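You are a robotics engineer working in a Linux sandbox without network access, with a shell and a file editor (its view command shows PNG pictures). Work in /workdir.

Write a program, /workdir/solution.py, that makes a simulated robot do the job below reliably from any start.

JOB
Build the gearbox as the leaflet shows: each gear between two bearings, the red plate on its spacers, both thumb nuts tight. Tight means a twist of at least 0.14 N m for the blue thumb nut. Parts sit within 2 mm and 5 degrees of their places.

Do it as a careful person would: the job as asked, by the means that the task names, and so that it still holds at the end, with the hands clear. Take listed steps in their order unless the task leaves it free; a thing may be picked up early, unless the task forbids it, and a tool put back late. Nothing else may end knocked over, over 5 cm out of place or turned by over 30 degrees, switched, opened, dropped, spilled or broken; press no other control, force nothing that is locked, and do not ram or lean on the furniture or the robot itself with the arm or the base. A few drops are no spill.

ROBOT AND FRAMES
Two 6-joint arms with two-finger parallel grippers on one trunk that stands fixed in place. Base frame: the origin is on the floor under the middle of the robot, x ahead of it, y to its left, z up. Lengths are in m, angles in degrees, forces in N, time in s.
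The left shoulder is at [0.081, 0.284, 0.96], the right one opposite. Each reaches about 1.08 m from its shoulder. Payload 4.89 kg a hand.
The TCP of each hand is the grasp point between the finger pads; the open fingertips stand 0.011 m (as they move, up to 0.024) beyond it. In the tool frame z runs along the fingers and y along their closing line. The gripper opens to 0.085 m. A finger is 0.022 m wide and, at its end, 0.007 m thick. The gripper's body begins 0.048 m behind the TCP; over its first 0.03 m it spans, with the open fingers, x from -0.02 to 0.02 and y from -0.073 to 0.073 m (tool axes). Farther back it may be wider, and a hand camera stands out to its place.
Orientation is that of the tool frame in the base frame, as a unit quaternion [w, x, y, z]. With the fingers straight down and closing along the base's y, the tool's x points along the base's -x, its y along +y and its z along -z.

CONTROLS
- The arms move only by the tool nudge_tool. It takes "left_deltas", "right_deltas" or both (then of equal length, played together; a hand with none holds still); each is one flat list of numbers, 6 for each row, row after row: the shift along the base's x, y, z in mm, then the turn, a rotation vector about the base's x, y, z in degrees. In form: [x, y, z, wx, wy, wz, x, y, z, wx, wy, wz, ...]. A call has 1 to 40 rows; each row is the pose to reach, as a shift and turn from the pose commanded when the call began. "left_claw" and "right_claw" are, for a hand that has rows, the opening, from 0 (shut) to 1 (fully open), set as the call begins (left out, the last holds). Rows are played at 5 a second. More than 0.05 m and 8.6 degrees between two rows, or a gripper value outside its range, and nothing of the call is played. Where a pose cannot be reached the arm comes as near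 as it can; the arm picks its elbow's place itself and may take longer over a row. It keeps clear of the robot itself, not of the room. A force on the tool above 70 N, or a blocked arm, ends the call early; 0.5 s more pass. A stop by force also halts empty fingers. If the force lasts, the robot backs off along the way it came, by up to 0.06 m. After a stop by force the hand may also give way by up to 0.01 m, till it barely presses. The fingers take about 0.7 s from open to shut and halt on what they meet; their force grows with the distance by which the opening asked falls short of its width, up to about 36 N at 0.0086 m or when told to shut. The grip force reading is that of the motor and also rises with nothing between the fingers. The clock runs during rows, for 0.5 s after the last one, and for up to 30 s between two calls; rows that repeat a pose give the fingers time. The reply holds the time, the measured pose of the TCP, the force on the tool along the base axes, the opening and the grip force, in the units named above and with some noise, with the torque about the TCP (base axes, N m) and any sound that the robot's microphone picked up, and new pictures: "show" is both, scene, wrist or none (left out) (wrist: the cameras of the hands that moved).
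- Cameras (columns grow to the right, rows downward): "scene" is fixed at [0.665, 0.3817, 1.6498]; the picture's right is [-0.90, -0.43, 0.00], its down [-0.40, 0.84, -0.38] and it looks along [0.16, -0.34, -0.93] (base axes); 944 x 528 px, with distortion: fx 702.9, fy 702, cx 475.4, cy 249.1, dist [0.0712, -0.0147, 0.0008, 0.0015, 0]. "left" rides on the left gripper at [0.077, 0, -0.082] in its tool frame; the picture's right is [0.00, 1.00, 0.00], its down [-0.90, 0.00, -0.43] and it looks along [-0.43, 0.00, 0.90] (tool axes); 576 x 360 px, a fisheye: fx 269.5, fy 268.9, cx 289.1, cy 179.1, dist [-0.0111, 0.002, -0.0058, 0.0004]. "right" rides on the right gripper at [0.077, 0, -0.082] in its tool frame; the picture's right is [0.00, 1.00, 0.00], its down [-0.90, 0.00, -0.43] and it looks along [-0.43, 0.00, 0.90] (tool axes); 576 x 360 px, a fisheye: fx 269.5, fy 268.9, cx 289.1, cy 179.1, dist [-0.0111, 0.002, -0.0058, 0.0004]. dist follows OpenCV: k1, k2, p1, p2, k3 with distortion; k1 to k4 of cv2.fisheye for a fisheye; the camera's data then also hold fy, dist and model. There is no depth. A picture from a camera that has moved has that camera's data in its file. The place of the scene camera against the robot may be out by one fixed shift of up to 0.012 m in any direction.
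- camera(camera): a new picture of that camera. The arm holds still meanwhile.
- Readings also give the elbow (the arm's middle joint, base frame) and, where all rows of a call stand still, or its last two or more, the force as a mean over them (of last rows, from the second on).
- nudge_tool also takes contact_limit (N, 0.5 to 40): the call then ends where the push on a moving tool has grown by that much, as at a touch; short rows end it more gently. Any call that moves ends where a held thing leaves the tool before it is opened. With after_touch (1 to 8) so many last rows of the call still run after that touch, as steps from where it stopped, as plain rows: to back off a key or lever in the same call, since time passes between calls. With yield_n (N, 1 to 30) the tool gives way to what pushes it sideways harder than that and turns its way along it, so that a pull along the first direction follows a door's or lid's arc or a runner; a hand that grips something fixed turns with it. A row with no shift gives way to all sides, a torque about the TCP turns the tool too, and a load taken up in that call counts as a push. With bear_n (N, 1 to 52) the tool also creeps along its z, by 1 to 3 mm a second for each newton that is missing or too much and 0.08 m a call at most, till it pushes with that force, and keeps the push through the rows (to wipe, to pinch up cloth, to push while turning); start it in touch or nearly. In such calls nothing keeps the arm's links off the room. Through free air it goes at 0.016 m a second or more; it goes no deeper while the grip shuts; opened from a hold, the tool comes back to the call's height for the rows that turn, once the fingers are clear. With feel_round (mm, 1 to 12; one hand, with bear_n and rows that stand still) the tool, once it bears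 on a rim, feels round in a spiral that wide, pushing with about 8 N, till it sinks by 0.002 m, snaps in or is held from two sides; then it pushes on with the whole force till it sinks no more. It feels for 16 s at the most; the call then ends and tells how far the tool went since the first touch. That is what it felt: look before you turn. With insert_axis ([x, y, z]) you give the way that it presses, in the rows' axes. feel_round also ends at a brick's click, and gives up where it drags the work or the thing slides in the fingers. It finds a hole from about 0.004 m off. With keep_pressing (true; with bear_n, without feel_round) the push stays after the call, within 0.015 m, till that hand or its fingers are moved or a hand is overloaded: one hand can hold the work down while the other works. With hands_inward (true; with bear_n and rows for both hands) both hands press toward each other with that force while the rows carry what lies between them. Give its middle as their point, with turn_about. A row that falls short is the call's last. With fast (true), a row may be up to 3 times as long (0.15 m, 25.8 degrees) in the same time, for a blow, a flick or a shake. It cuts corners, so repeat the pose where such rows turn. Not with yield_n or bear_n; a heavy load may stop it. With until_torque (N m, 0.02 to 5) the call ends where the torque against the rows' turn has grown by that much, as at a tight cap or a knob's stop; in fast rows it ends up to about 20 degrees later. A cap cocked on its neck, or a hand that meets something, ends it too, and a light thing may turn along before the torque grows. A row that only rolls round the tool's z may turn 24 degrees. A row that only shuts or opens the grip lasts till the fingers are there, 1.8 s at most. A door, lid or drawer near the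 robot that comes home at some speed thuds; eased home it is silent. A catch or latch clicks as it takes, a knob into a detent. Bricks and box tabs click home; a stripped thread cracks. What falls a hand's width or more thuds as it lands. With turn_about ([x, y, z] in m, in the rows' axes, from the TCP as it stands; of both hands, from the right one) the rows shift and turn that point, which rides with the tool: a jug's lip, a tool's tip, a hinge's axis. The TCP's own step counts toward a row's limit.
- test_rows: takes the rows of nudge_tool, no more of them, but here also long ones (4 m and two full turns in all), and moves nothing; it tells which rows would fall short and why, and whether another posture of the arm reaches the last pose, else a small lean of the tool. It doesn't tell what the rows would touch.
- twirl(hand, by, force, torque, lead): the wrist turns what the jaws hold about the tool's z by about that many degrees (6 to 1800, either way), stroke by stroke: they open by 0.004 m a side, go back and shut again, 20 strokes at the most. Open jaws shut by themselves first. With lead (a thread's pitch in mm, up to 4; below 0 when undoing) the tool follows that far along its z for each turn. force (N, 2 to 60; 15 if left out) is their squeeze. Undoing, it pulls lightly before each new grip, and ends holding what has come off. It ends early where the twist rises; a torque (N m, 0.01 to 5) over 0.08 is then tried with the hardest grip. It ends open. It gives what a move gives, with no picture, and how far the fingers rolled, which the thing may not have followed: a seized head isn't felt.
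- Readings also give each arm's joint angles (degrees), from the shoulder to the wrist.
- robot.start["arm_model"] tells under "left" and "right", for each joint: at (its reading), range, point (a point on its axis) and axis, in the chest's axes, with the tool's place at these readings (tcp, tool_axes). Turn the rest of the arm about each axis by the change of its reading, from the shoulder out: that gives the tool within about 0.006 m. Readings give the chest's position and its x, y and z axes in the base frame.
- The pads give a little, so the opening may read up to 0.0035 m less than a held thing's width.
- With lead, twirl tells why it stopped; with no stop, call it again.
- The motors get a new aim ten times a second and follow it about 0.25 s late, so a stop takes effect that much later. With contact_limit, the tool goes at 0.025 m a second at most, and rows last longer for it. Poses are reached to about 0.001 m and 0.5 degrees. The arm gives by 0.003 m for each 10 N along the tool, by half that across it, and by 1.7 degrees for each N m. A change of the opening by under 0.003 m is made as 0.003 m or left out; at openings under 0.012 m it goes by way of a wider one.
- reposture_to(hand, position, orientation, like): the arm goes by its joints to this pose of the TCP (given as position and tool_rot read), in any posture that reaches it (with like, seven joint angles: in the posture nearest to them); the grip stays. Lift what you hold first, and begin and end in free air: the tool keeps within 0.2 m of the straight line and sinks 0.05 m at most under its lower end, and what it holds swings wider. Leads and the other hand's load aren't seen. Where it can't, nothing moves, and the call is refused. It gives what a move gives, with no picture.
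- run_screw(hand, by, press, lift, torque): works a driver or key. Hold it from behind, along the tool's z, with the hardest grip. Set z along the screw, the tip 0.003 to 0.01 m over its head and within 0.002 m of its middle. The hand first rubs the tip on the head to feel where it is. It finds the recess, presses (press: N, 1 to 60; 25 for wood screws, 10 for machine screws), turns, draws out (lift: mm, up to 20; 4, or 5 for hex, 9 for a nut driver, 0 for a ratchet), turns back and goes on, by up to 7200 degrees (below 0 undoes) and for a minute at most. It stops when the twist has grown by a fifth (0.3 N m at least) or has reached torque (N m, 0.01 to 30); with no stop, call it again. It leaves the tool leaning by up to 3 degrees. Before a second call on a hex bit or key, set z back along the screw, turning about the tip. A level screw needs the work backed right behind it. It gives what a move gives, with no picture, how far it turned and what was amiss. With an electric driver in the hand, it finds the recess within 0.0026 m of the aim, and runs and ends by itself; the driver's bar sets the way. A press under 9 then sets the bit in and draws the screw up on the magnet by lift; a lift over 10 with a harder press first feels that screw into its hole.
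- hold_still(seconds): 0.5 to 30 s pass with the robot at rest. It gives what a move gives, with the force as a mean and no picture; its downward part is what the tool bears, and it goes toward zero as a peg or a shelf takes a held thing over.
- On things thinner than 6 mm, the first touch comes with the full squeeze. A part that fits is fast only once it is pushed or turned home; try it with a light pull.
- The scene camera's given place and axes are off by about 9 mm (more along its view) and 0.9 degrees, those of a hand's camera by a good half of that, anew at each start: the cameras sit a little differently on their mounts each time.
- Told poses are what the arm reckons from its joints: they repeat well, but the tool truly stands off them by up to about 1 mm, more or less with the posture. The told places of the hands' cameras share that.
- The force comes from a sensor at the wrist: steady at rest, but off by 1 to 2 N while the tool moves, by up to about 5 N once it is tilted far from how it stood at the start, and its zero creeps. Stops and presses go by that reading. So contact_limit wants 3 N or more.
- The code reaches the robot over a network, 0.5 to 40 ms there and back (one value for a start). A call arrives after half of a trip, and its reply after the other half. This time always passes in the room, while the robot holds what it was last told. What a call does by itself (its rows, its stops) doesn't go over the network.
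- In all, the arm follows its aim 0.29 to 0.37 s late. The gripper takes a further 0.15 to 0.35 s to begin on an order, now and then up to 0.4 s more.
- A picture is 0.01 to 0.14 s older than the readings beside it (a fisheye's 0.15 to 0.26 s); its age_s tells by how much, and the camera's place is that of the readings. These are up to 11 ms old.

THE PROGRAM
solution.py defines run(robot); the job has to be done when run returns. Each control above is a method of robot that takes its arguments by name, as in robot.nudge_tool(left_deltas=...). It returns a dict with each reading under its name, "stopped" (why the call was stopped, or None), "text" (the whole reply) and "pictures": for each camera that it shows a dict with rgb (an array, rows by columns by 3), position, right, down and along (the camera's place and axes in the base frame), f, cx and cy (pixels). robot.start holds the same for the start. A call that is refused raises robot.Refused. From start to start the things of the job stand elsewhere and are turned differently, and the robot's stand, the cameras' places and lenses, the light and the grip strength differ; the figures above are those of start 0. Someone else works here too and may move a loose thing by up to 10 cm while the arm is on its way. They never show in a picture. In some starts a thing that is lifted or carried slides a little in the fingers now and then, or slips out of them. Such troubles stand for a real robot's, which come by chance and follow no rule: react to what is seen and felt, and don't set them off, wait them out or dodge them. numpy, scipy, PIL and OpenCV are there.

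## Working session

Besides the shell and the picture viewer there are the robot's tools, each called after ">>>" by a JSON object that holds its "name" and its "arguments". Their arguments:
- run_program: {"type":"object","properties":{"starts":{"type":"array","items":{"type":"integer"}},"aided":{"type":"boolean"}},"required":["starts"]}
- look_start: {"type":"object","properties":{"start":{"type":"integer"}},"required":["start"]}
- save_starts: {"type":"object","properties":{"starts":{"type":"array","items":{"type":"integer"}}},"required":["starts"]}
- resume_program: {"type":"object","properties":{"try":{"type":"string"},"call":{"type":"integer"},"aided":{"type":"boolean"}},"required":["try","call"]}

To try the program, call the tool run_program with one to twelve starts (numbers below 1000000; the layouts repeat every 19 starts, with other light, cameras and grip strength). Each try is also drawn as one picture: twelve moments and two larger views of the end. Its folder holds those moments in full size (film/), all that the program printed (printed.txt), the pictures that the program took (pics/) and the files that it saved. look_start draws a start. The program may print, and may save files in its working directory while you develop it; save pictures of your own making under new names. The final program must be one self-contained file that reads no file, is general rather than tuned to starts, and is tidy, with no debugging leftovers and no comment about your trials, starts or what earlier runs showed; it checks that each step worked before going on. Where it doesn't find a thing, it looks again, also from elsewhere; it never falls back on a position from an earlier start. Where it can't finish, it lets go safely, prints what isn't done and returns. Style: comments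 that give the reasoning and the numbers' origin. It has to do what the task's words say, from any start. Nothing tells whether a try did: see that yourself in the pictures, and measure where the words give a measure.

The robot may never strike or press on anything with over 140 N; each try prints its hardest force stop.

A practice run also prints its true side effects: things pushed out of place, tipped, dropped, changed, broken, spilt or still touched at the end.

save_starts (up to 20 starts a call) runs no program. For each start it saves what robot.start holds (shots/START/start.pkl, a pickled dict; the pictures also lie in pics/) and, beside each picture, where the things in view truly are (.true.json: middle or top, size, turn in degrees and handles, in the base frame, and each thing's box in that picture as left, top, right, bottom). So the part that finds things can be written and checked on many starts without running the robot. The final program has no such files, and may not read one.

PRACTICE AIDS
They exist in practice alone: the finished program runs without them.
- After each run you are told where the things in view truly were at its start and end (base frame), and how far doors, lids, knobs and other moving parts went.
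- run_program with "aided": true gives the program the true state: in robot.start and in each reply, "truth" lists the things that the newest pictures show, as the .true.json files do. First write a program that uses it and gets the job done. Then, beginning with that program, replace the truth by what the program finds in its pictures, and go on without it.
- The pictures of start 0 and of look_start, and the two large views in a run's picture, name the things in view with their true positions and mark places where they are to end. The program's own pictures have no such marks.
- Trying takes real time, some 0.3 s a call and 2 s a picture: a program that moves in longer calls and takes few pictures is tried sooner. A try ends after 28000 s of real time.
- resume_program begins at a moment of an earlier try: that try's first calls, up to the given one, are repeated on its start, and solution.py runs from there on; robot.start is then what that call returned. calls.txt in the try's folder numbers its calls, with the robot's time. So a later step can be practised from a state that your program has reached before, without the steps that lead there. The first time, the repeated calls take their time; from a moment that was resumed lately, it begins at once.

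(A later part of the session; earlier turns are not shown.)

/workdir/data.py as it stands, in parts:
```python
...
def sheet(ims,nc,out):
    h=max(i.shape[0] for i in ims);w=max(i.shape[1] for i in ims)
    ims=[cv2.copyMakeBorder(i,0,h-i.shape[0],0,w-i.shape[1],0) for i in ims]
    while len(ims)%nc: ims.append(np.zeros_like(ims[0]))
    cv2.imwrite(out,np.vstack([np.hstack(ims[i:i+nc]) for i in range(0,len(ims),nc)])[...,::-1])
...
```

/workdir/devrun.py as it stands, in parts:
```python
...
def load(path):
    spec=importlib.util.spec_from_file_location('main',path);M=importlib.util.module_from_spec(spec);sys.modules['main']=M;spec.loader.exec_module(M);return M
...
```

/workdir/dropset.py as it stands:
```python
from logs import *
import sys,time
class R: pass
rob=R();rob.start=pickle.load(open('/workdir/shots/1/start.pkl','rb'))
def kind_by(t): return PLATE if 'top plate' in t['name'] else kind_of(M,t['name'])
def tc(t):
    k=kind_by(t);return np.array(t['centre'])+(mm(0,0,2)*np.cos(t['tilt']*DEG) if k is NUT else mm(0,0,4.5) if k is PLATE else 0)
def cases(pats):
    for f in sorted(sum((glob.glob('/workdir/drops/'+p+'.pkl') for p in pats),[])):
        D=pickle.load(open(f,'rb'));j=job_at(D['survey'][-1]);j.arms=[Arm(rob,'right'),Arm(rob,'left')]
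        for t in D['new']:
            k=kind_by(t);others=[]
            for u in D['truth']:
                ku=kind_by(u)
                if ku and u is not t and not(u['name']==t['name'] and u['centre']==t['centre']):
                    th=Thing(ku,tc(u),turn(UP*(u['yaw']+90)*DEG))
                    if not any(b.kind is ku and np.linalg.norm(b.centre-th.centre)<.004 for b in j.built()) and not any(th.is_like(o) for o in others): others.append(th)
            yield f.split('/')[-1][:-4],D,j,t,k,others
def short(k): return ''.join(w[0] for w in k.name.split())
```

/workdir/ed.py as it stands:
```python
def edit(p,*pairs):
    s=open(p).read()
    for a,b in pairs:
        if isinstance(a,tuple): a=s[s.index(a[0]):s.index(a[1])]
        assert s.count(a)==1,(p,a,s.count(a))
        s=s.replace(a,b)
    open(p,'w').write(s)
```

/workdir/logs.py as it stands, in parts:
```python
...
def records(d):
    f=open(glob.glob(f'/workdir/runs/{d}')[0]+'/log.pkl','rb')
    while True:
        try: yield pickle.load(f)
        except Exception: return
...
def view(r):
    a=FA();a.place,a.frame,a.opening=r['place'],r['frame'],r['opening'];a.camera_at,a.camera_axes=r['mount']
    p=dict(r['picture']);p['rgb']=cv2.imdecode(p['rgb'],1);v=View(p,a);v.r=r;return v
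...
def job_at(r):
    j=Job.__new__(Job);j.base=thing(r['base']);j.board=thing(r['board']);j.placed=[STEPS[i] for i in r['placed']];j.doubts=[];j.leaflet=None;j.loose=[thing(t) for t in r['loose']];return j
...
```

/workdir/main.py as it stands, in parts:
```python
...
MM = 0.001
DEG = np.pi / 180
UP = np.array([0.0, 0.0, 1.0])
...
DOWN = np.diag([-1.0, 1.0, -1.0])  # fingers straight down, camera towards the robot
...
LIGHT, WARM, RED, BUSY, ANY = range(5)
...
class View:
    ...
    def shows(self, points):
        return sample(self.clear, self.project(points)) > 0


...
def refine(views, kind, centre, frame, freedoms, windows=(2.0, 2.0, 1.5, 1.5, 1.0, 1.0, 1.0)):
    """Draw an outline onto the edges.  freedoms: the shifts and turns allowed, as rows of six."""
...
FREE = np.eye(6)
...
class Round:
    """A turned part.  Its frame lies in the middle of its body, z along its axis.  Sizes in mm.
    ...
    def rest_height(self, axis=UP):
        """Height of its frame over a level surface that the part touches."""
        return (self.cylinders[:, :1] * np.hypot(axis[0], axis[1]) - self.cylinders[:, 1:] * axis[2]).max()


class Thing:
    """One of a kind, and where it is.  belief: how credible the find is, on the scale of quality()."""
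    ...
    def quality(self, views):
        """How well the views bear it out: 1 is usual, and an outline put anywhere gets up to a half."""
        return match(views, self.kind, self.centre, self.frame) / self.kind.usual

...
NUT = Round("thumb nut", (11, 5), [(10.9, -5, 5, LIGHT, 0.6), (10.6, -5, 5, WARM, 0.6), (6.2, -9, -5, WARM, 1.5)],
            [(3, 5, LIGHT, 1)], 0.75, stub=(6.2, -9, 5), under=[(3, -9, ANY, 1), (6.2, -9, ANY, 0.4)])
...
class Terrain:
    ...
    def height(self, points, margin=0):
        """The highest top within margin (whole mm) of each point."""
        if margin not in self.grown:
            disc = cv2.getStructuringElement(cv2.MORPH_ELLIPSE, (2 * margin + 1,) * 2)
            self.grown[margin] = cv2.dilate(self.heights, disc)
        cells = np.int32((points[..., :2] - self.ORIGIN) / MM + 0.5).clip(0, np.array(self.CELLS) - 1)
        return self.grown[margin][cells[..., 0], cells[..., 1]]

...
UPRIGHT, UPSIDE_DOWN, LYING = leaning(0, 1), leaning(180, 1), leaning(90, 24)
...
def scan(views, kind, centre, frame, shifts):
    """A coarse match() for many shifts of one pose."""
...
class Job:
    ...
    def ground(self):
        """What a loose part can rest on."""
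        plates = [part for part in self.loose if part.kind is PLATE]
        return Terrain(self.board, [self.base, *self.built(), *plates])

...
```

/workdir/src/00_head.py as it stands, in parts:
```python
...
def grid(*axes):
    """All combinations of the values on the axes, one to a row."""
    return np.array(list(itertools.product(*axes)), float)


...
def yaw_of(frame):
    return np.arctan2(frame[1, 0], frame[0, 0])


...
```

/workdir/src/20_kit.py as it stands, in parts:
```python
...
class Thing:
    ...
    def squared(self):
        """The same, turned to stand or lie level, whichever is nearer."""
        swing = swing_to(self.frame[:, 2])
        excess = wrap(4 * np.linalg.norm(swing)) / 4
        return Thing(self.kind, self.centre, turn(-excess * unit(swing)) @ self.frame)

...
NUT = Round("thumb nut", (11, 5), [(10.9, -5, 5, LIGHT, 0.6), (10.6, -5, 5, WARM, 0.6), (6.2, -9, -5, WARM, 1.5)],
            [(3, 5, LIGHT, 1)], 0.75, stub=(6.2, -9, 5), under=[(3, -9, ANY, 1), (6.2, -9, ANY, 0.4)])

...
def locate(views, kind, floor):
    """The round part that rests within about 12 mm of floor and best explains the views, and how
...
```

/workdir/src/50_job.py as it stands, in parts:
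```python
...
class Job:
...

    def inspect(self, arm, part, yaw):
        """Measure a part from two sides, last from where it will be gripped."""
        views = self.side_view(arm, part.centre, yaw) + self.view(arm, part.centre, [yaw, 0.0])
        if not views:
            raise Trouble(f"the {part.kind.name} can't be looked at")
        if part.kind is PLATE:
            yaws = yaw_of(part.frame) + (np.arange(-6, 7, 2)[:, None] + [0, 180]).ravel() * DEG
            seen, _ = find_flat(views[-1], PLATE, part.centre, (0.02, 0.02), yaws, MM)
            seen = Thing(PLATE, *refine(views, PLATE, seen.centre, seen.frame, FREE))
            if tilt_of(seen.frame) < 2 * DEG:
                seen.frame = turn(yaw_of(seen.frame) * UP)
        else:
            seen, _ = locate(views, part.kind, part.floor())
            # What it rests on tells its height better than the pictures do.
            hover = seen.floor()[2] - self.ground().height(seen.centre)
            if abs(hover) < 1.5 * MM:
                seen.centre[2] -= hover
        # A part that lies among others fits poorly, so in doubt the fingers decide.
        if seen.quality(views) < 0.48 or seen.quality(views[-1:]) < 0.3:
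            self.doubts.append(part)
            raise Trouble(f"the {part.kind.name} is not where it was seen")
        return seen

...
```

```bash
cd /workdir; awk '$1>=385' runs/037_start21/events.txt | cut -c1-190 | head -150
```

```text
385 1083 inspect left thumb nut [958.4   9.8 756.4] tilt 0.0 moved [ 0.9 -0.3  0.2] err [ 0.4 -0.2  1.4] tilt 0
389 1093 pick left grip 32 lean -20 cost 3.3 True gap 0.0213
390 1096  held [-0.4 -0.  -0.3] 3.5 q 0.94/0.78 err [-0.1 -0.3  0.9] tilt 1
390 1096  base [ 0.01 -0.79] [876.28  48.93] yaw 0.61 
393 1102  feel 0.1 lat [0.1 0.2] [0.5, 0.1, 3.2] NO TOUCH
397 1110 inspect left thumb nut [927.3 104.2 753.8] tilt 0.0 moved [ 0.1 -0.3  0.3] err [ 0.3 -0.8 -1.2] tilt 180
401 1119 pick left grip 32 lean -5 cost 2.5 True gap 0.0215
402 1123  held [-0.3  0.  -0.2] 12.5 q 0.54/0.44 err [-0.1 -1.1 -2.5] tilt 179
402 1123 PRINT trouble: the thumb nut slid in the fingers
408 1145  feel -1.1 lat [0.6 0.7] [1.6, 0.3, 2.3] NO TOUCH
411 1150  base [0.59 0.22] [876.87  49.14] yaw 0.60 
416 1158 home thumb nut 76 52 False err [ -0.9 151.1   1.4] tilt 0
429 1188 survey tn [738  53 754] 0
432 1203 inspect left thumb nut [739.5  52.7 753.5] tilt 0.0 moved [ 1.   0.1 -0.6] err [ 0.5 -0.3 -1.5] tilt 180
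436 1213 pick left grip 32 lean 0 cost 0.5 True gap 0.0213
437 1216 LETGO thumb nut [867. 121. 829.]
438 1217 PRINT trouble: let go on purpose
442 1224  base [-0.33 -0.12] [876.55  49.02] yaw 0.64 
447 1232 home thumb nut 76 52 False err [ 0.7 -1.   7.4] tilt 180
460 1260 survey tn [ 927 -116  753] 0
462 1298 PRINT trouble: the thumb nut is not where it was seen
465 1303  base [0.21 0.25] [876.76  49.27] yaw 0.92 
471 1317 home thumb nut 76 52 False err [ 0.5 -0.7  7.4] tilt 180
484 1345 survey 
484 1345 PRINT trouble: no thumb nut was found
487 1379  base [ 0.03 -0.07] [876.79  49.2 ] yaw 0.95 
493 1392 home thumb nut 76 52 False err [ 0.5 -0.8  7.4] tilt 180
506 1421 survey tn [875 125 798] 0
509 1461 inspect left thumb nut [874.6 125.7 798.4] tilt 90.0 moved [-0.1  0.3  0.2] err [-0.4 -0.3 -1.6] tilt 180
513 1469 pick left grip 32 lean 85 cost 13.0 False gap 0.022
519 1494  feel -5.4 lat [ 0.3 -0. ] [1.2, 1.0, 0.8] NO TOUCH
523 1504 inspect left thumb nut [739.1  41.1 753.8] tilt 0.0 moved [ 0.4 -0.3 -4.6] err [ 0.1 -0.9 -1.2] tilt 180
527 1514 pick left grip 32 lean 0 cost 0.8 True gap 0.0213
528 1517  held [ 0.1 -0.   0. ] 14.4 q 0.58/0.32 err [ 0.5 -0.5 -1.6] tilt 180
528 1517 PRINT trouble: the thumb nut slid in the fingers
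534 1539  feel -0.6 lat [ 0.2 -0.1] [0.9, 0.8, 0.8] NO TOUCH
537 1544  base [-0.34  0.13] [876.44  49.33] yaw 0.61 
542 1552 home thumb nut 76 52 False err [ -1.4 151.3   1.4] tilt 0
555 1580 survey tn [741  41 754] 0
558 1594 inspect left thumb nut [741.   40.5 753.8] tilt 0.0 moved [-0.2 -0.4 -0.5] err [ 0.  -0.5 -1.2] tilt 180
562 1603 pick left grip 32 lean 0 cost 0.8 True gap 0.0213
563 1606  held [-0.1  0.  -0.1] 15.1 q 0.57/0.39 err [ 0.1 -0.  -1.8] tilt 180
563 1606 PRINT trouble: the thumb nut slid in the fingers
569 1628  feel -0.2 lat [ 0.9 -0.6] [0.7, 0.3, 1.1] NO TOUCH
572 1633  base [ 0.55 -0.39] [876.99  48.93] yaw 0.58 
577 1642 home thumb nut 76 52 False err [ -0.8 150.9   1.4] tilt 0
590 1670 survey tn [742  41 753] 0
593 1684 inspect left thumb nut [742.8  41.2 752.7] tilt 0.0 moved [ 0.3 -0.1 -0.8] err [-0.2 -0.8 -2.3] tilt 180
597 1693 pick left grip 32 lean 0 cost 0.6 True gap 0.0213
598 1696 LETGO thumb nut [876. 125. 829.]
599 1698 PRINT trouble: let go on purpose
603 1705  base [-0.45  0.15] [876.54  49.08] yaw 0.65 
608 1713 home thumb nut 76 52 False err [ 0.7 -0.9  7.4] tilt 180
621 1743 survey tn [875 126 798] 0
624 1782 inspect left thumb nut [874.6 126.7 798.1] tilt 90.0 moved [-0.1  0.7  0.4] err [-0.4  0.7 -1.9] tilt 180
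628 1791 pick left grip 32 lean 85 cost 13.0 False gap 0.022
634 1815  feel -5.4 lat [ 0.1 -0.5] [0.8, 1.5, 0.6] NO TOUCH
639 1828 inspect right thumb nut [737.   50.8 753.3] tilt 0.0 moved [-1.6 -0.7 -5.1] err [-0.  -1.2 -1.7] tilt 180
645 1845 pick left grip 32 lean 0 cost 0.8 True gap 0.0215
646 1847 LETGO thumb nut [737.  50. 829.]
647 1849 PRINT trouble: let go on purpose
651 1855  base [-0.05  0.12] [876.49  49.2 ] yaw 0.73 
656 1863 home thumb nut 76 52 False err [ -1.5 151.2   1.4] tilt 0
669 1890 survey tn [748  56 754] 0
672 1906 inspect left thumb nut [748.1  55.7 753.2] tilt 0.0 moved [-0.4  0.1 -0.8] err [ 0.1 -0.3 -1.8] tilt 180
676 1915 pick left grip 32 lean 0 cost 0.8 True gap 0.0215
677 1917 LETGO thumb nut [811.  91. 829.]
678 1919 PRINT trouble: let go on purpose
682 1926  base [ 0.   -0.07] [876.5   49.13] yaw 0.81 
687 1934 home thumb nut 76 52 False err [55.4 29.1 52.4] tilt 180
700 1962 survey tn [820  96 754] 0
703 1978 inspect left thumb nut [820.5  95.6 753.3] tilt 0.0 moved [ 0.9 -0.6 -0.8] err [ 0.5 -0.4 -1.7] tilt 180
707 1987 pick left grip 32 lean 0 cost 0.8 True gap 0.0215
708 1990  held [ 0. -0.  0.] 13.1 q 0.59/0.34 err [ 0.7 -1.2 -2.2] tilt 179
708 1990 PRINT trouble: the thumb nut slid in the fingers
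714 2012  feel -1.2 lat [-0.4  0.4] [0.9, 0.5, 1.8] NO TOUCH
717 2017  base [0.05 0.41] [876.55  49.54] yaw 0.74 
722 2025 home thumb nut 76 52 False err [ -1.4 151.5   1.4] tilt 0
735 2055 survey tn [739  43 754] 0
738 2070 inspect left thumb nut [739.6  42.6 752.9] tilt 0.0 moved [ 1.1  0.1 -0.9] err [ 0.6 -0.4 -2.1] tilt 180
742 2079 pick left grip 32 lean 0 cost 0.8 True gap 0.0213
743 2082  held [-0.1  0.  -0.1] 8.5 q 0.46/0.47 err [ 0.5 -0.8 -2.1] tilt 179
743 2082  base [ 0.38 -0.71] [876.93  48.83] yaw 0.53 
745 2086  feel 1.9 lat [-0. -0.] [-0.1, 1.7, 0.7] 
749 2096  base [-0.07  0.37] [876.85  49.21] yaw 0.95 
752 2101  feel 0.3 lat [0.2 0.2] [-0.1, 0.4, 0.3] NO TOUCH
757 2126   call right ['fingers rolled: 335.0', 'strokes: 3'] [ 0.8767 -0.0264  0.8269] [-0.04, 0.02, 0.02]
759 2150   call right ['fingers rolled: 335.0', 'strokes: 3'] [ 0.8759 -0.0264  0.8264] [-0.07, 0.06, 0.02]
761 2175   call right ['fingers rolled: 335.0', 'strokes: 3'] [ 0.8757 -0.0271  0.8256] [-0.01, 0.02, 0.02]
763 2200   call right ['fingers rolled: 335.0', 'strokes: 3'] [ 0.8765 -0.0267  0.8244] [-0.06, 0.14, 0.02]
765 2225   call right ['fingers rolled: 335.0', 'strokes: 3'] [ 0.876  -0.0263  0.8231] [0.09, 0.16, 0.03]
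767 2249   call right ['fingers rolled: 335.0', 'strokes: 3'] [ 0.876  -0.0267  0.8223] [0.04, 0.13, 0.02]
769 2271   call right ['fingers rolled: 150.0', 'strokes: 3', 'stopped: the twist at the wrist rose to the torque asked for'] [ 0.8753 -0.0268  0.8221] [-0.04, 0.05, 0.03]
771 2277  base [-0.51 -1.14] [876.34  48.07] yaw 0.19 
776 2285  feel -5.5 lat [-0.3  0.4] [1.5, 0.3, 0.0] NO TOUCH
781 2303   call right ['fingers rolled: 0.0', 'strokes: 2', 'stopped: the twist at the wrist rose to the torque asked for'] [ 0.8755 -0.0261  0.8211] [0.08, 0.12, 0.02]
784 2311  base [-0.32  0.37] [876.02  48.44] yaw -0.27 
789 2319  feel -5.5 lat [ 0.3 -0.4] [0.1, 0.9, 1.5] NO TOUCH
794 2342   call left ['fingers rolled: 250.0', 'strokes: 2'] [0.8745 0.1255 0.8219] [-0.14, -0.07, 0.0]
797 2348  base [-0.99  0.55] [875.03  48.99] yaw 0.35 
802 2356  feel -5.6 lat [-0.3  0.2] [-0.4, 1.0, 1.5] NO TOUCH
807 2380   call left ['fingers rolled: 214.0', 'strokes: 3'] [0.8747 0.1257 0.821 ] [-0.11, -0.09, 0.0]
810 2385  base [ 0.35 -0.13] [875.39  48.85] yaw 0.38 
815 2393  feel -5.6 lat [-0. -0.] [-1.0, 0.1, 4.2] NO TOUCH
820 2417   call left ['fingers rolled: 214.0', 'strokes: 3'] [0.8737 0.1246 0.8213] [-0.07, -0.04, 0.0]
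823 2421  base [-0.13  0.1 ] [875.26  48.95] yaw 0.49 
828 2429  feel -5.6 lat [-0.5 -0.3] [-0.8, 0.2, 1.6] NO TOUCH
833 2452   call left ['fingers rolled: 214.0', 'strokes: 2'] [0.8749 0.1257 0.8215] [-0.18, -0.07, -0.01]
835 2454 PRINT trouble: the thumb nut did not screw down
838 2458  base [-0.1  -0.22] [875.16  48.73] yaw 0.52 
843 2466  feel -5.6 lat [-0.5  0.8] [-0.3, 0.7, 1.3] NO TOUCH
848 2489   call left ['fingers rolled: 214.0', 'strokes: 2'] [0.8747 0.1264 0.8216] [-0.07, -0.08, 0.0]
851 2493  base [0.04 0.29] [875.2   49.02] yaw 0.31 
856 2501  feel -5.5 lat [0.1 0.3] [-0.4, 0.6, 1.6] NO TOUCH
861 2525   call left ['fingers rolled: 250.0', 'strokes: 3'] [0.8746 0.126  0.8227] [0.0, -0.14, 0.0]
864 2530  base [-0.06 -0.26] [875.14  48.75] yaw 0.44 
868 2538  feel -5.5 lat [-0.2 -0. ] [-0.5, 0.1, 2.7] 
873 2562   call left ['fingers rolled: 250.0', 'strokes: 3'] [0.8748 0.1258 0.8231] [-0.11, -0.12, -0.01]
876 2568  base [-0.13  0.47] [875.    49.22] yaw 0.31 
881 2576  feel -5.5 lat [-0.7 -0. ] [-0.8, 0.5, 2.8] NO TOUCH
886 2600   call left ['fingers rolled: 250.0', 'strokes: 3'] [0.8749 0.1263 0.8206] [-0.01, -0.17, -0.01]
888 2603 PRINT trouble: the thumb nut did not screw down
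891 2607  base [-0.18 -0.21] [874.82  49.01] yaw 0.40 
896 2615  feel -5.9 lat [-0.3 -0. ] [-0.5, 0.8, 1.9] NO TOUCH
901 2636   call left ['fingers rolled: 106.0', 'strokes: 3'] [0.8734 0.1257 0.8219] [-0.08, -0.13, -0.01]
904 2643  base [ 0.11 -0.08] [874.93  48.93] yaw 0.66 
909 2651  feel -5.3 lat [-0.   0.3] [-1.7, 0.0, 2.3] NO TOUCH
914 2676   call left ['fingers rolled: 322.0', 'strokes: 3'] [0.8746 0.1253 0.8202] [-0.07, -0.24, 0.0]
917 2685  base [-0.06  0.06] [874.87  48.98] yaw 0.48 
922 2693  feel -5.4 lat [-0.3  0.1] [-0.6, 0.5, 2.5] NO TOUCH
927 2717   call left ['fingers rolled: 286.0', 'strokes: 3'] [0.8741 0.1259 0.8209] [-0.09, -0.19, -0.01]
930 2724  base [0.11 0.1 ] [874.98  49.09] yaw 0.50 
935 2732  feel -5.5 lat [ 0.2 -0.1] [-0.7, -0.1, 2.4] NO TOUCH
940 2755   call left ['fingers rolled: 250.0', 'strokes: 3'] [0.8743 0.1261 0.8226] [-0.1, -0.17, 0.0]
942 2759 PRINT trouble: the thumb nut did not screw down
945 2766  base [-0.36 -0.64] [874.62  48.44] yaw 0.54 
950 2774  feel -5.6 lat [-0.1  0.6] [-0.5, 0.4, 2.9] NO TOUCH
955 2788   call left ['fingers rolled: 214.0', 'strokes: 2'] [0.8741 0.1261 0.8208] [-0.04, -0.06, 0.0]
959 2801  base [0.15 0.69] [874.77  49.13] yaw 0.48 
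964 2809  feel -5.6 lat [-0.8  0.4] [-1.0, 0.7, 1.9] NO TOUCH
969 2831   call left ['fingers rolled: 214.0', 'strokes: 2'] [0.8731 0.1256 0.8213] [-0.06, -0.06, -0.01]
972 2836  base [-0.12 -0.02] [874.65  49.11] yaw 0.57 
977 2844  feel -5.5 lat [-0.1  0.2] [-0.9, 0.7, 2.4] NO TOUCH
982 2867   call left ['fingers rolled: 250.0', 'strokes: 2'] [0.8748 0.1259 0.8221] [-0.03, -0.12, -0.01]
985 2872  base [0.18 0.67] [874.84  49.78] yaw 0.51 
990 2881  feel -5.7 lat [0.3 0.2] [-1.6, 0.8, 4.1] NO TOUCH
995 2902   call left ['fingers rolled: 178.0', 'strokes: 2'] [0.8744 0.1257 0.8218] [-0.09, -0.08, -0.01]
997 2906 PRINT trouble: the thumb nut did not screw down
1000 2910  base [ 0.17 -1.02] [875.    48.76] yaw 0.66 
1005 2918  feel -5.4 lat [-0.  -0.2] [-0.9, 0.8, 1.9] NO TOUCH
```

```bash
cd /workdir; export OMP_NUM_THREADS=1 OPENBLAS_NUM_THREADS=1; cat > t_nuts2.py <<'EOF'
from logs import *
import sys
D=pickle.load(open('nuts.pkl','rb'))
rims=[(10.9, -5, 5, LIGHT, 0.6), (10.6, -5, 5, WARM, 0.6), (6.2, -9, -5, WARM, 1.5)]
def nut(top,under): return Round("thumb nut",(11,5),rims,top,.75,stub=(6.2,-9,5),under=under)
V={'now':NUT,
 'light':nut([(3,5,LIGHT,1)],[(3,-9,LIGHT,1)]),
 'light+ring':nut([(3,5,LIGHT,1)],[(3,-9,LIGHT,1),(6.2,-9,ANY,.4)]),
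 'light+busy':nut([(3,5,LIGHT,1)],[(3,-9,LIGHT,1),(7.5,-9,BUSY,-.3)]),
 'light2':nut([(3,5,LIGHT,2)],[(3,-9,LIGHT,2)]),
 'light2.7':nut([(3,5,LIGHT,1)],[(2.7,-9,LIGHT,1)]),
}
rows={k:[] for k in V}
for i,(d,a,b,t) in enumerate(D):
    if t['tilt'] not in (0,180) or t['centre'][2]>.78 or (t['tilt']==0 and i%2): continue
    views=[view(a),view(b)]
    c=np.array(t['centre']);j=job_at(b)
    if not all(v.shows(c) for v in views) or b['n'] in (522,638): continue
    floor=c-7*MM*UP;g=j.ground()
    for k,K in V.items():
        out=[]
        for frames in UPRIGHT,UPSIDE_DOWN:
            fr=frames[0];centre=floor+K.rest_height(fr[:,2])*UP
            shifts = MM * grid(range(-4, 5, 2), range(-4, 5, 2), (-4, 0, 4))
            s=scan(views,K,centre,fr,shifts)
            p=Thing(K,*refine(views,K,centre+shifts[s.argmax()],fr,FREE[:3]))
            out+=[p.quality(views),(p.floor()[2]-g.height(p.centre))/MM]
        rows[k].append([t['tilt'],*out,out[0]-out[2],out[0]-out[2]-.06*(min(abs(out[1]),4)-min(abs(out[3]),4))])
np.set_printoptions(suppress=True,precision=2)
for name,R in rows.items():
    R=np.array(R);print(name)
    for k in 0,180:
        r=R[R[:,0]==k];print(' ',k,len(r),*np.percentile(r[:,1:],[0,50,100],axis=0).T)
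EOF
python t_nuts2.py
```

```text
now
  0 45 [0.87 0.99 1.06] [-1.23 -0.27  1.14] [0.61 0.69 0.77] [1.5  2.86 4.14] [0.21 0.3  0.38] [0.27 0.46 0.58]
  180 13 [0.65 0.9  0.95] [-3.87 -3.05 -2.3 ] [0.65 0.85 0.9 ] [-1.11 -0.34  0.74] [-0.09  0.01  0.11] [-0.25 -0.11 -0.06]
light
  0 45 [0.87 0.99 1.06] [-1.23 -0.27  1.14] [0.73 0.83 0.91] [1.2  2.3  3.64] [0.05 0.16 0.28] [0.11 0.28 0.38]
  180 13 [0.65 0.9  0.95] [-3.87 -3.05 -2.3 ] [0.73 0.98 1.03] [-1.15 -0.39  0.6 ] [-0.21 -0.08 -0.04] [-0.37 -0.25 -0.18]
light+ring
  0 45 [0.87 0.99 1.06] [-1.23 -0.27  1.14] [0.65 0.75 0.8 ] [1.29 2.43 3.81] [0.15 0.25 0.34] [0.21 0.37 0.48]
  180 13 [0.65 0.9  0.95] [-3.87 -3.05 -2.3 ] [0.7  0.91 0.95] [-1.13 -0.36  0.66] [-0.12 -0.04  0.04] [-0.28 -0.17 -0.13]
light+busy
  0 45 [0.87 0.99 1.06] [-1.23 -0.27  1.14] [0.63 0.72 0.79] [1.27 2.38 3.75] [0.16 0.27 0.36] [0.24 0.4  0.52]
  180 13 [0.65 0.9  0.95] [-3.87 -3.05 -2.3 ] [0.67 0.88 0.92] [-1.16 -0.38  0.61] [-0.1  -0.01  0.06] [-0.26 -0.14 -0.11]
light2
  0 45 [0.88 1.01 1.08] [-1.17 -0.26  1.3 ] [0.69 0.84 0.91] [-0.28  0.82  2.23] [0.05 0.17 0.3 ] [0.05 0.2  0.29]
  180 13 [0.66 0.87 0.93] [-2.73 -1.98 -1.02] [0.76 0.97 1.03] [-1.22 -0.46  0.41] [-0.24 -0.1  -0.06] [-0.3  -0.19 -0.13]
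light2.7
  0 45 [0.87 0.99 1.06] [-1.23 -0.27  1.14] [0.73 0.83 0.92] [1.12 2.29 3.63] [0.03 0.17 0.27] [0.1  0.29 0.38]
  180 13 [0.65 0.9  0.95] [-3.87 -3.05 -2.3 ] [0.68 0.95 1.  ] [-1.11 -0.33  0.6 ] [-0.18 -0.04 -0.02] [-0.34 -0.21 -0.13]
```

```bash
cd /workdir; export OMP_NUM_THREADS=1 OPENBLAS_NUM_THREADS=1; python - <<'EOF'
from ed import edit
edit('src/20_kit.py',('under=[(3, -9, ANY, 1), (6.2, -9, ANY, 0.4)])','under=[(3, -9, LIGHT, 1), (6.2, -9, ANY, 0.3)])'))
edit('src/50_job.py',
('''            seen, _ = locate(views, part.kind, part.floor())
            # What it rests on tells its height better than the pictures do.
            hover = seen.floor()[2] - self.ground().height(seen.centre)
            if abs(hover) < 1.5 * MM:
                seen.centre[2] -= hover
''','''            seen = self.settle(views, locate(views, part.kind, part.floor())[0])
'''),
('''    def inspect(self, arm, part, yaw):
''','''    def settle(self, views, part):
        """What a part rests on tells its height better than the pictures do.  It also tells which
        way up a nut is: from above both ways look much alike, but one stands 4 mm lower."""
        ground, ways = self.ground(), [part]
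        if part.kind is NUT:
            ways.append(Thing(NUT, *refine(views, NUT, part.centre, part.squared().frame @ DOWN, FREE[:3])))
        hovers = np.array([way.floor()[2] - ground.height(way.centre) for way in ways])
        best = np.argmax([way.quality(views) for way in ways] - 0.06 * np.minimum(np.abs(hovers) / MM, 4))
        if abs(hovers[best]) < 1.5 * MM:
            ways[best].centre[2] -= hovers[best]
        return ways[best]

    def inspect(self, arm, part, yaw):
'''))
EOF
./build.sh; cat > t_nuts.py <<'EOF'
from logs import *
D=pickle.load(open('nuts.pkl','rb'));bad=0
for d,a,b,t in D:
    views=[view(a),view(b)]
    c=np.array(t['centre']);j=job_at(b)
    if not all(v.shows(c) for v in views): continue
    p=j.settle(views,locate(views,NUT,c-7*MM*UP)[0]);tilt=np.arccos(p.frame[2,2])/DEG
    if t['tilt']>3 or tilt>3: print(d,b['n'],'tilt',t['tilt'],np.round(c,3),'-> tilt %.0f q %.2f'%(tilt,p.quality(views)),np.round((p.centre-2*MM*p.frame[:,2]-c)/MM,1))
EOF
python t_nuts.py
```

```text
027_start11 452 tilt 180 [0.947 0.073 0.755] -> tilt 180 q 0.87 [-0.2  0.5 -0.7]
027_start11 464 tilt 90 [0.741 0.045 0.759] -> tilt 90 q 0.81 [-0.5 -0.6 -0.7]
027_start11 496 tilt 43 [0.758 0.052 0.757] -> tilt 43 q 0.88 [-1.1  0.3  0. ]
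027_start8 767 tilt 151 [0.727 0.099 0.759] -> tilt 149 q 0.96 [-0.6  1.3  0.2]
027_start8 810 tilt 90 [0.689 0.038 0.759] -> tilt 90 q 0.72 [ 1.5  2.4 -0.4]
027_start8 867 tilt 180 [ 0.749 -0.013  0.755] -> tilt 180 q 0.91 [-0.5  0.4 -0.4]
027_start8 897 tilt 180 [ 0.827 -0.026  0.8  ] -> tilt 180 q 0.58 [0.1 0.6 0.2]
037_start16 570 tilt 180 [0.87  0.046 0.755] -> tilt 180 q 0.69 [-0.   0.3 -0. ]
037_start16 583 tilt 180 [ 0.69  -0.119  0.755] -> tilt 180 q 0.90 [-0.4  0.  -0. ]
037_start21 397 tilt 180 [0.927 0.105 0.755] -> tilt 180 q 0.76 [ 0.2 -0.9 -0.6]
037_start21 432 tilt 180 [0.739 0.053 0.755] -> tilt 180 q 0.93 [ 0.5 -0.3 -0.6]
037_start21 509 tilt 180 [0.875 0.126 0.8  ] -> tilt 90 q 0.56 [-1.5  1.4 -1.7]
037_start21 522 tilt 180 [0.739 0.042 0.755] -> tilt 180 q 0.49 [ 0.2 -1.6 -2.1]
037_start21 523 tilt 180 [0.739 0.042 0.755] -> tilt 180 q 0.96 [ 0.1 -0.8 -0.6]
037_start21 558 tilt 180 [0.741 0.041 0.755] -> tilt 180 q 0.95 [ 0.  -0.5 -0.6]
037_start21 593 tilt 180 [0.743 0.042 0.755] -> tilt 180 q 0.87 [-0.2 -0.8 -0.6]
037_start21 624 tilt 180 [0.875 0.126 0.8  ] -> tilt 90 q 0.58 [-1.5  2.3 -1.8]
037_start21 638 tilt 180 [0.737 0.052 0.755] -> tilt 180 q 0.43 [ 0.1 -0.5 -2.3]
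037_start21 639 tilt 180 [0.737 0.052 0.755] -> tilt 180 q 0.92 [ 0.1 -1.2 -0.6]
037_start21 672 tilt 180 [0.748 0.056 0.755] -> tilt 180 q 0.91 [ 0.1 -0.3 -0.6]
037_start21 703 tilt 180 [0.82  0.096 0.755] -> tilt 180 q 0.90 [ 0.6 -0.4 -0.6]
037_start21 738 tilt 180 [0.739 0.043 0.755] -> tilt 180 q 0.93 [ 0.6 -0.3 -0.6]
```

```bash
cd /workdir; awk '$1>=180 && $1<=300' runs/037_start2/events.txt | cut -c1-220 | head -70; ls runs/037_start2 runs/037_start2/film | head -40
```

```text
183 509 inspect left spacer [1001.4  -13.9  754.1] tilt 0.0 moved [ 1.  -0.4 -0.8] err [-0.6  0.1  0.1] tilt 0
187 517 pick left grip 42 lean 35 cost 9.0 True gap 0.0136
188 520 LETGO spacer [969.  22. 836.]
189 522 PRINT trouble: let go on purpose
193 530  base [0.49 0.12] [875.04  50.18] yaw -0.29 
198 540 home spacer 76 14 False err [  0.4 153.2   0.1] tilt 0
211 570 survey rp [754  50 765] 0; tn [957  11 757] 0; tn [957  90 757] 0; s [1006   20  747] 90
214 601 inspect left spacer [1007.3   19.2  747.1] tilt 90.0 moved [ 1.7 -0.6 -0.2] err [0.3 0.2 1.1] tilt 90
214 601 PRINT trouble: the spacer could not be gripped as it lay
217 612  base [-0.06  0.02] [874.97  50.2 ] yaw -0.37 
222 622 home spacer 76 14 False err [  0.5 152.2   0.1] tilt 0
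235 649 survey rp [755  50 764] 0; tn [958  90 757] 0; tn [958  10 757] 0; s [1006   20  747] 90
238 688 inspect left spacer [1006.5   19.3  747.1] tilt 90.0 moved [ 0.3 -0.6 -0.4] err [-0.5  0.3  1.1] tilt 90
238 688 PRINT trouble: the spacer could not be gripped as it lay
241 698  base [0.45 0.44] [875.43  50.63] yaw -0.68 
246 708 home spacer 76 14 False err [  1.3 152.6   0.1] tilt 0
259 737 survey rp [754  50 764] 0; tn [958  10 757] 0; tn [958  90 756] 0; s [1124 -237  754] 19
261 768 PRINT trouble: the spacer is not where it was seen
264 773  base [ 0.73 -0.18] [876.15  50.46] yaw -0.16 
270 787 home spacer 76 14 False err [  1.4 152.5   0.1] tilt 0
283 817 survey rp [754  50 765] 0; tn [957  10 757] 0; tn [958  90 756] 0; s [ 639 -160  744] 90
285 845 PRINT trouble: the spacer is not where it was seen
288 852  base [-0.03 -0.  ] [876.13  50.45] yaw -0.11 
294 866 home spacer 76 14 False err [  1.3 152.5   0.1] tilt 0
runs/037_start2:
calls.txt
events.txt
film
film.png
log.pkl
pics
printed.txt
solution.py

runs/037_start2/film:
00_0s.png
01_45s.png
02_80s.png
03_144s.png
04_207s.png
05_294s.png
06_413s.png
07_593s.png
08_852s.png
09_1026s.png
10_1259s.png
11_1471s.png
```

```bash
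cd /workdir; export OMP_NUM_THREADS=1 OPENBLAS_NUM_THREADS=1; cat > t_tmp.py <<'EOF'
from logs import *
R=[r for r in records('037_start2') if 198<r['n']<=214]
ims=[cv2.resize(view(r).rgb,None,fx=1.3,fy=1.3) for r in R if r['tag']=='inspect']
sheet(ims,2,'v/pics.png')
r=R[-1];print(r['board'][1],yaw_of(r['board'][2])/DEG,[t for t in r['truth'] if 'spacer' in t['name'] or 'leaf' in t['name'] or 'board' in t['name']])
EOF
python t_tmp.py; cat t_rescue.py
```

```text
[0.83920889 0.05085412 0.74809858] -0.010952592636363789 [{'name': 'spacer sleeve', 'centre': [1.007, 0.019, 0.746], 'size': [0.014, 0.014, 0.028], 'yaw': 151.0, 'tilt': 90, 'foot_top_z': [0.737, 0.756]}, {'name': 'spacer sleeve', 'centre': [0.875, -0.027, 0.77], 'size': [0.014, 0.014, 0.028], 'yaw': 122.0, 'tilt': 0, 'foot_top_z': [0.756, 0.784]}, {'name': 'gearbox kit board', 'centre': [0.84, 0.05, 0.751], 'size': [0.56, 0.3, 0.022], 'yaw': -90.0, 'tilt': 0, 'foot_top_z': [0.74, 0.762]}]
# plans for true poses of dropped parts
from dropset import *
TR=pickle.load(open('drops_true.pkl','rb'))
for name,D,j,t,k,others in cases(sys.argv[1:] or ['*']):
    key=(name,t['name'],tuple(t['centre']))
    if key not in TR: continue
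    p=Thing(k,*TR[key]);rel=(p.centre-j.base.centre)@j.base.frame/MM
    if t['tilt']<3 and not(abs(rel[0])<45 and abs(rel[1])<100): continue
    j.leaflet=j.find_leaflet([view(r) for r in D['survey']])
    j.loose=others+[p];st=[s for s in STEPS if s.kind is k and s not in j.placed][0];t0=time.time();pl=j.plan(st,p)
    line='%-16s %-3s %-16s tilt %3d '%(name,short(k),np.round(rel).astype(int),t['tilt'])
    if pl:
        line+='cost %.1f %s hold %s ax %s pick tilt %.0f cl %.0f open %.0f put tilt %.0f early %.0f goal %.0f'%(pl.cost,pl.final,np.round((pl.pick.hold.centre-tip_reach(width_of(pl.pick.hold))*UP)/MM,1),np.round(pl.pick.hold.frame[:,2],1),tilt_of(pl.pick.frame)/DEG,np.arcsin(pl.pick.frame[2,1])/DEG,(pl.pick.opening-width_of(pl.pick.hold))/MM,tilt_of(pl.put.frame)/DEG,pl.put.early/MM,tilt_of(pl.goal.frame)/DEG)
    else: line+='NONE'
    print(line,'%.0fs'%(time.time()-t0),flush=True)
```

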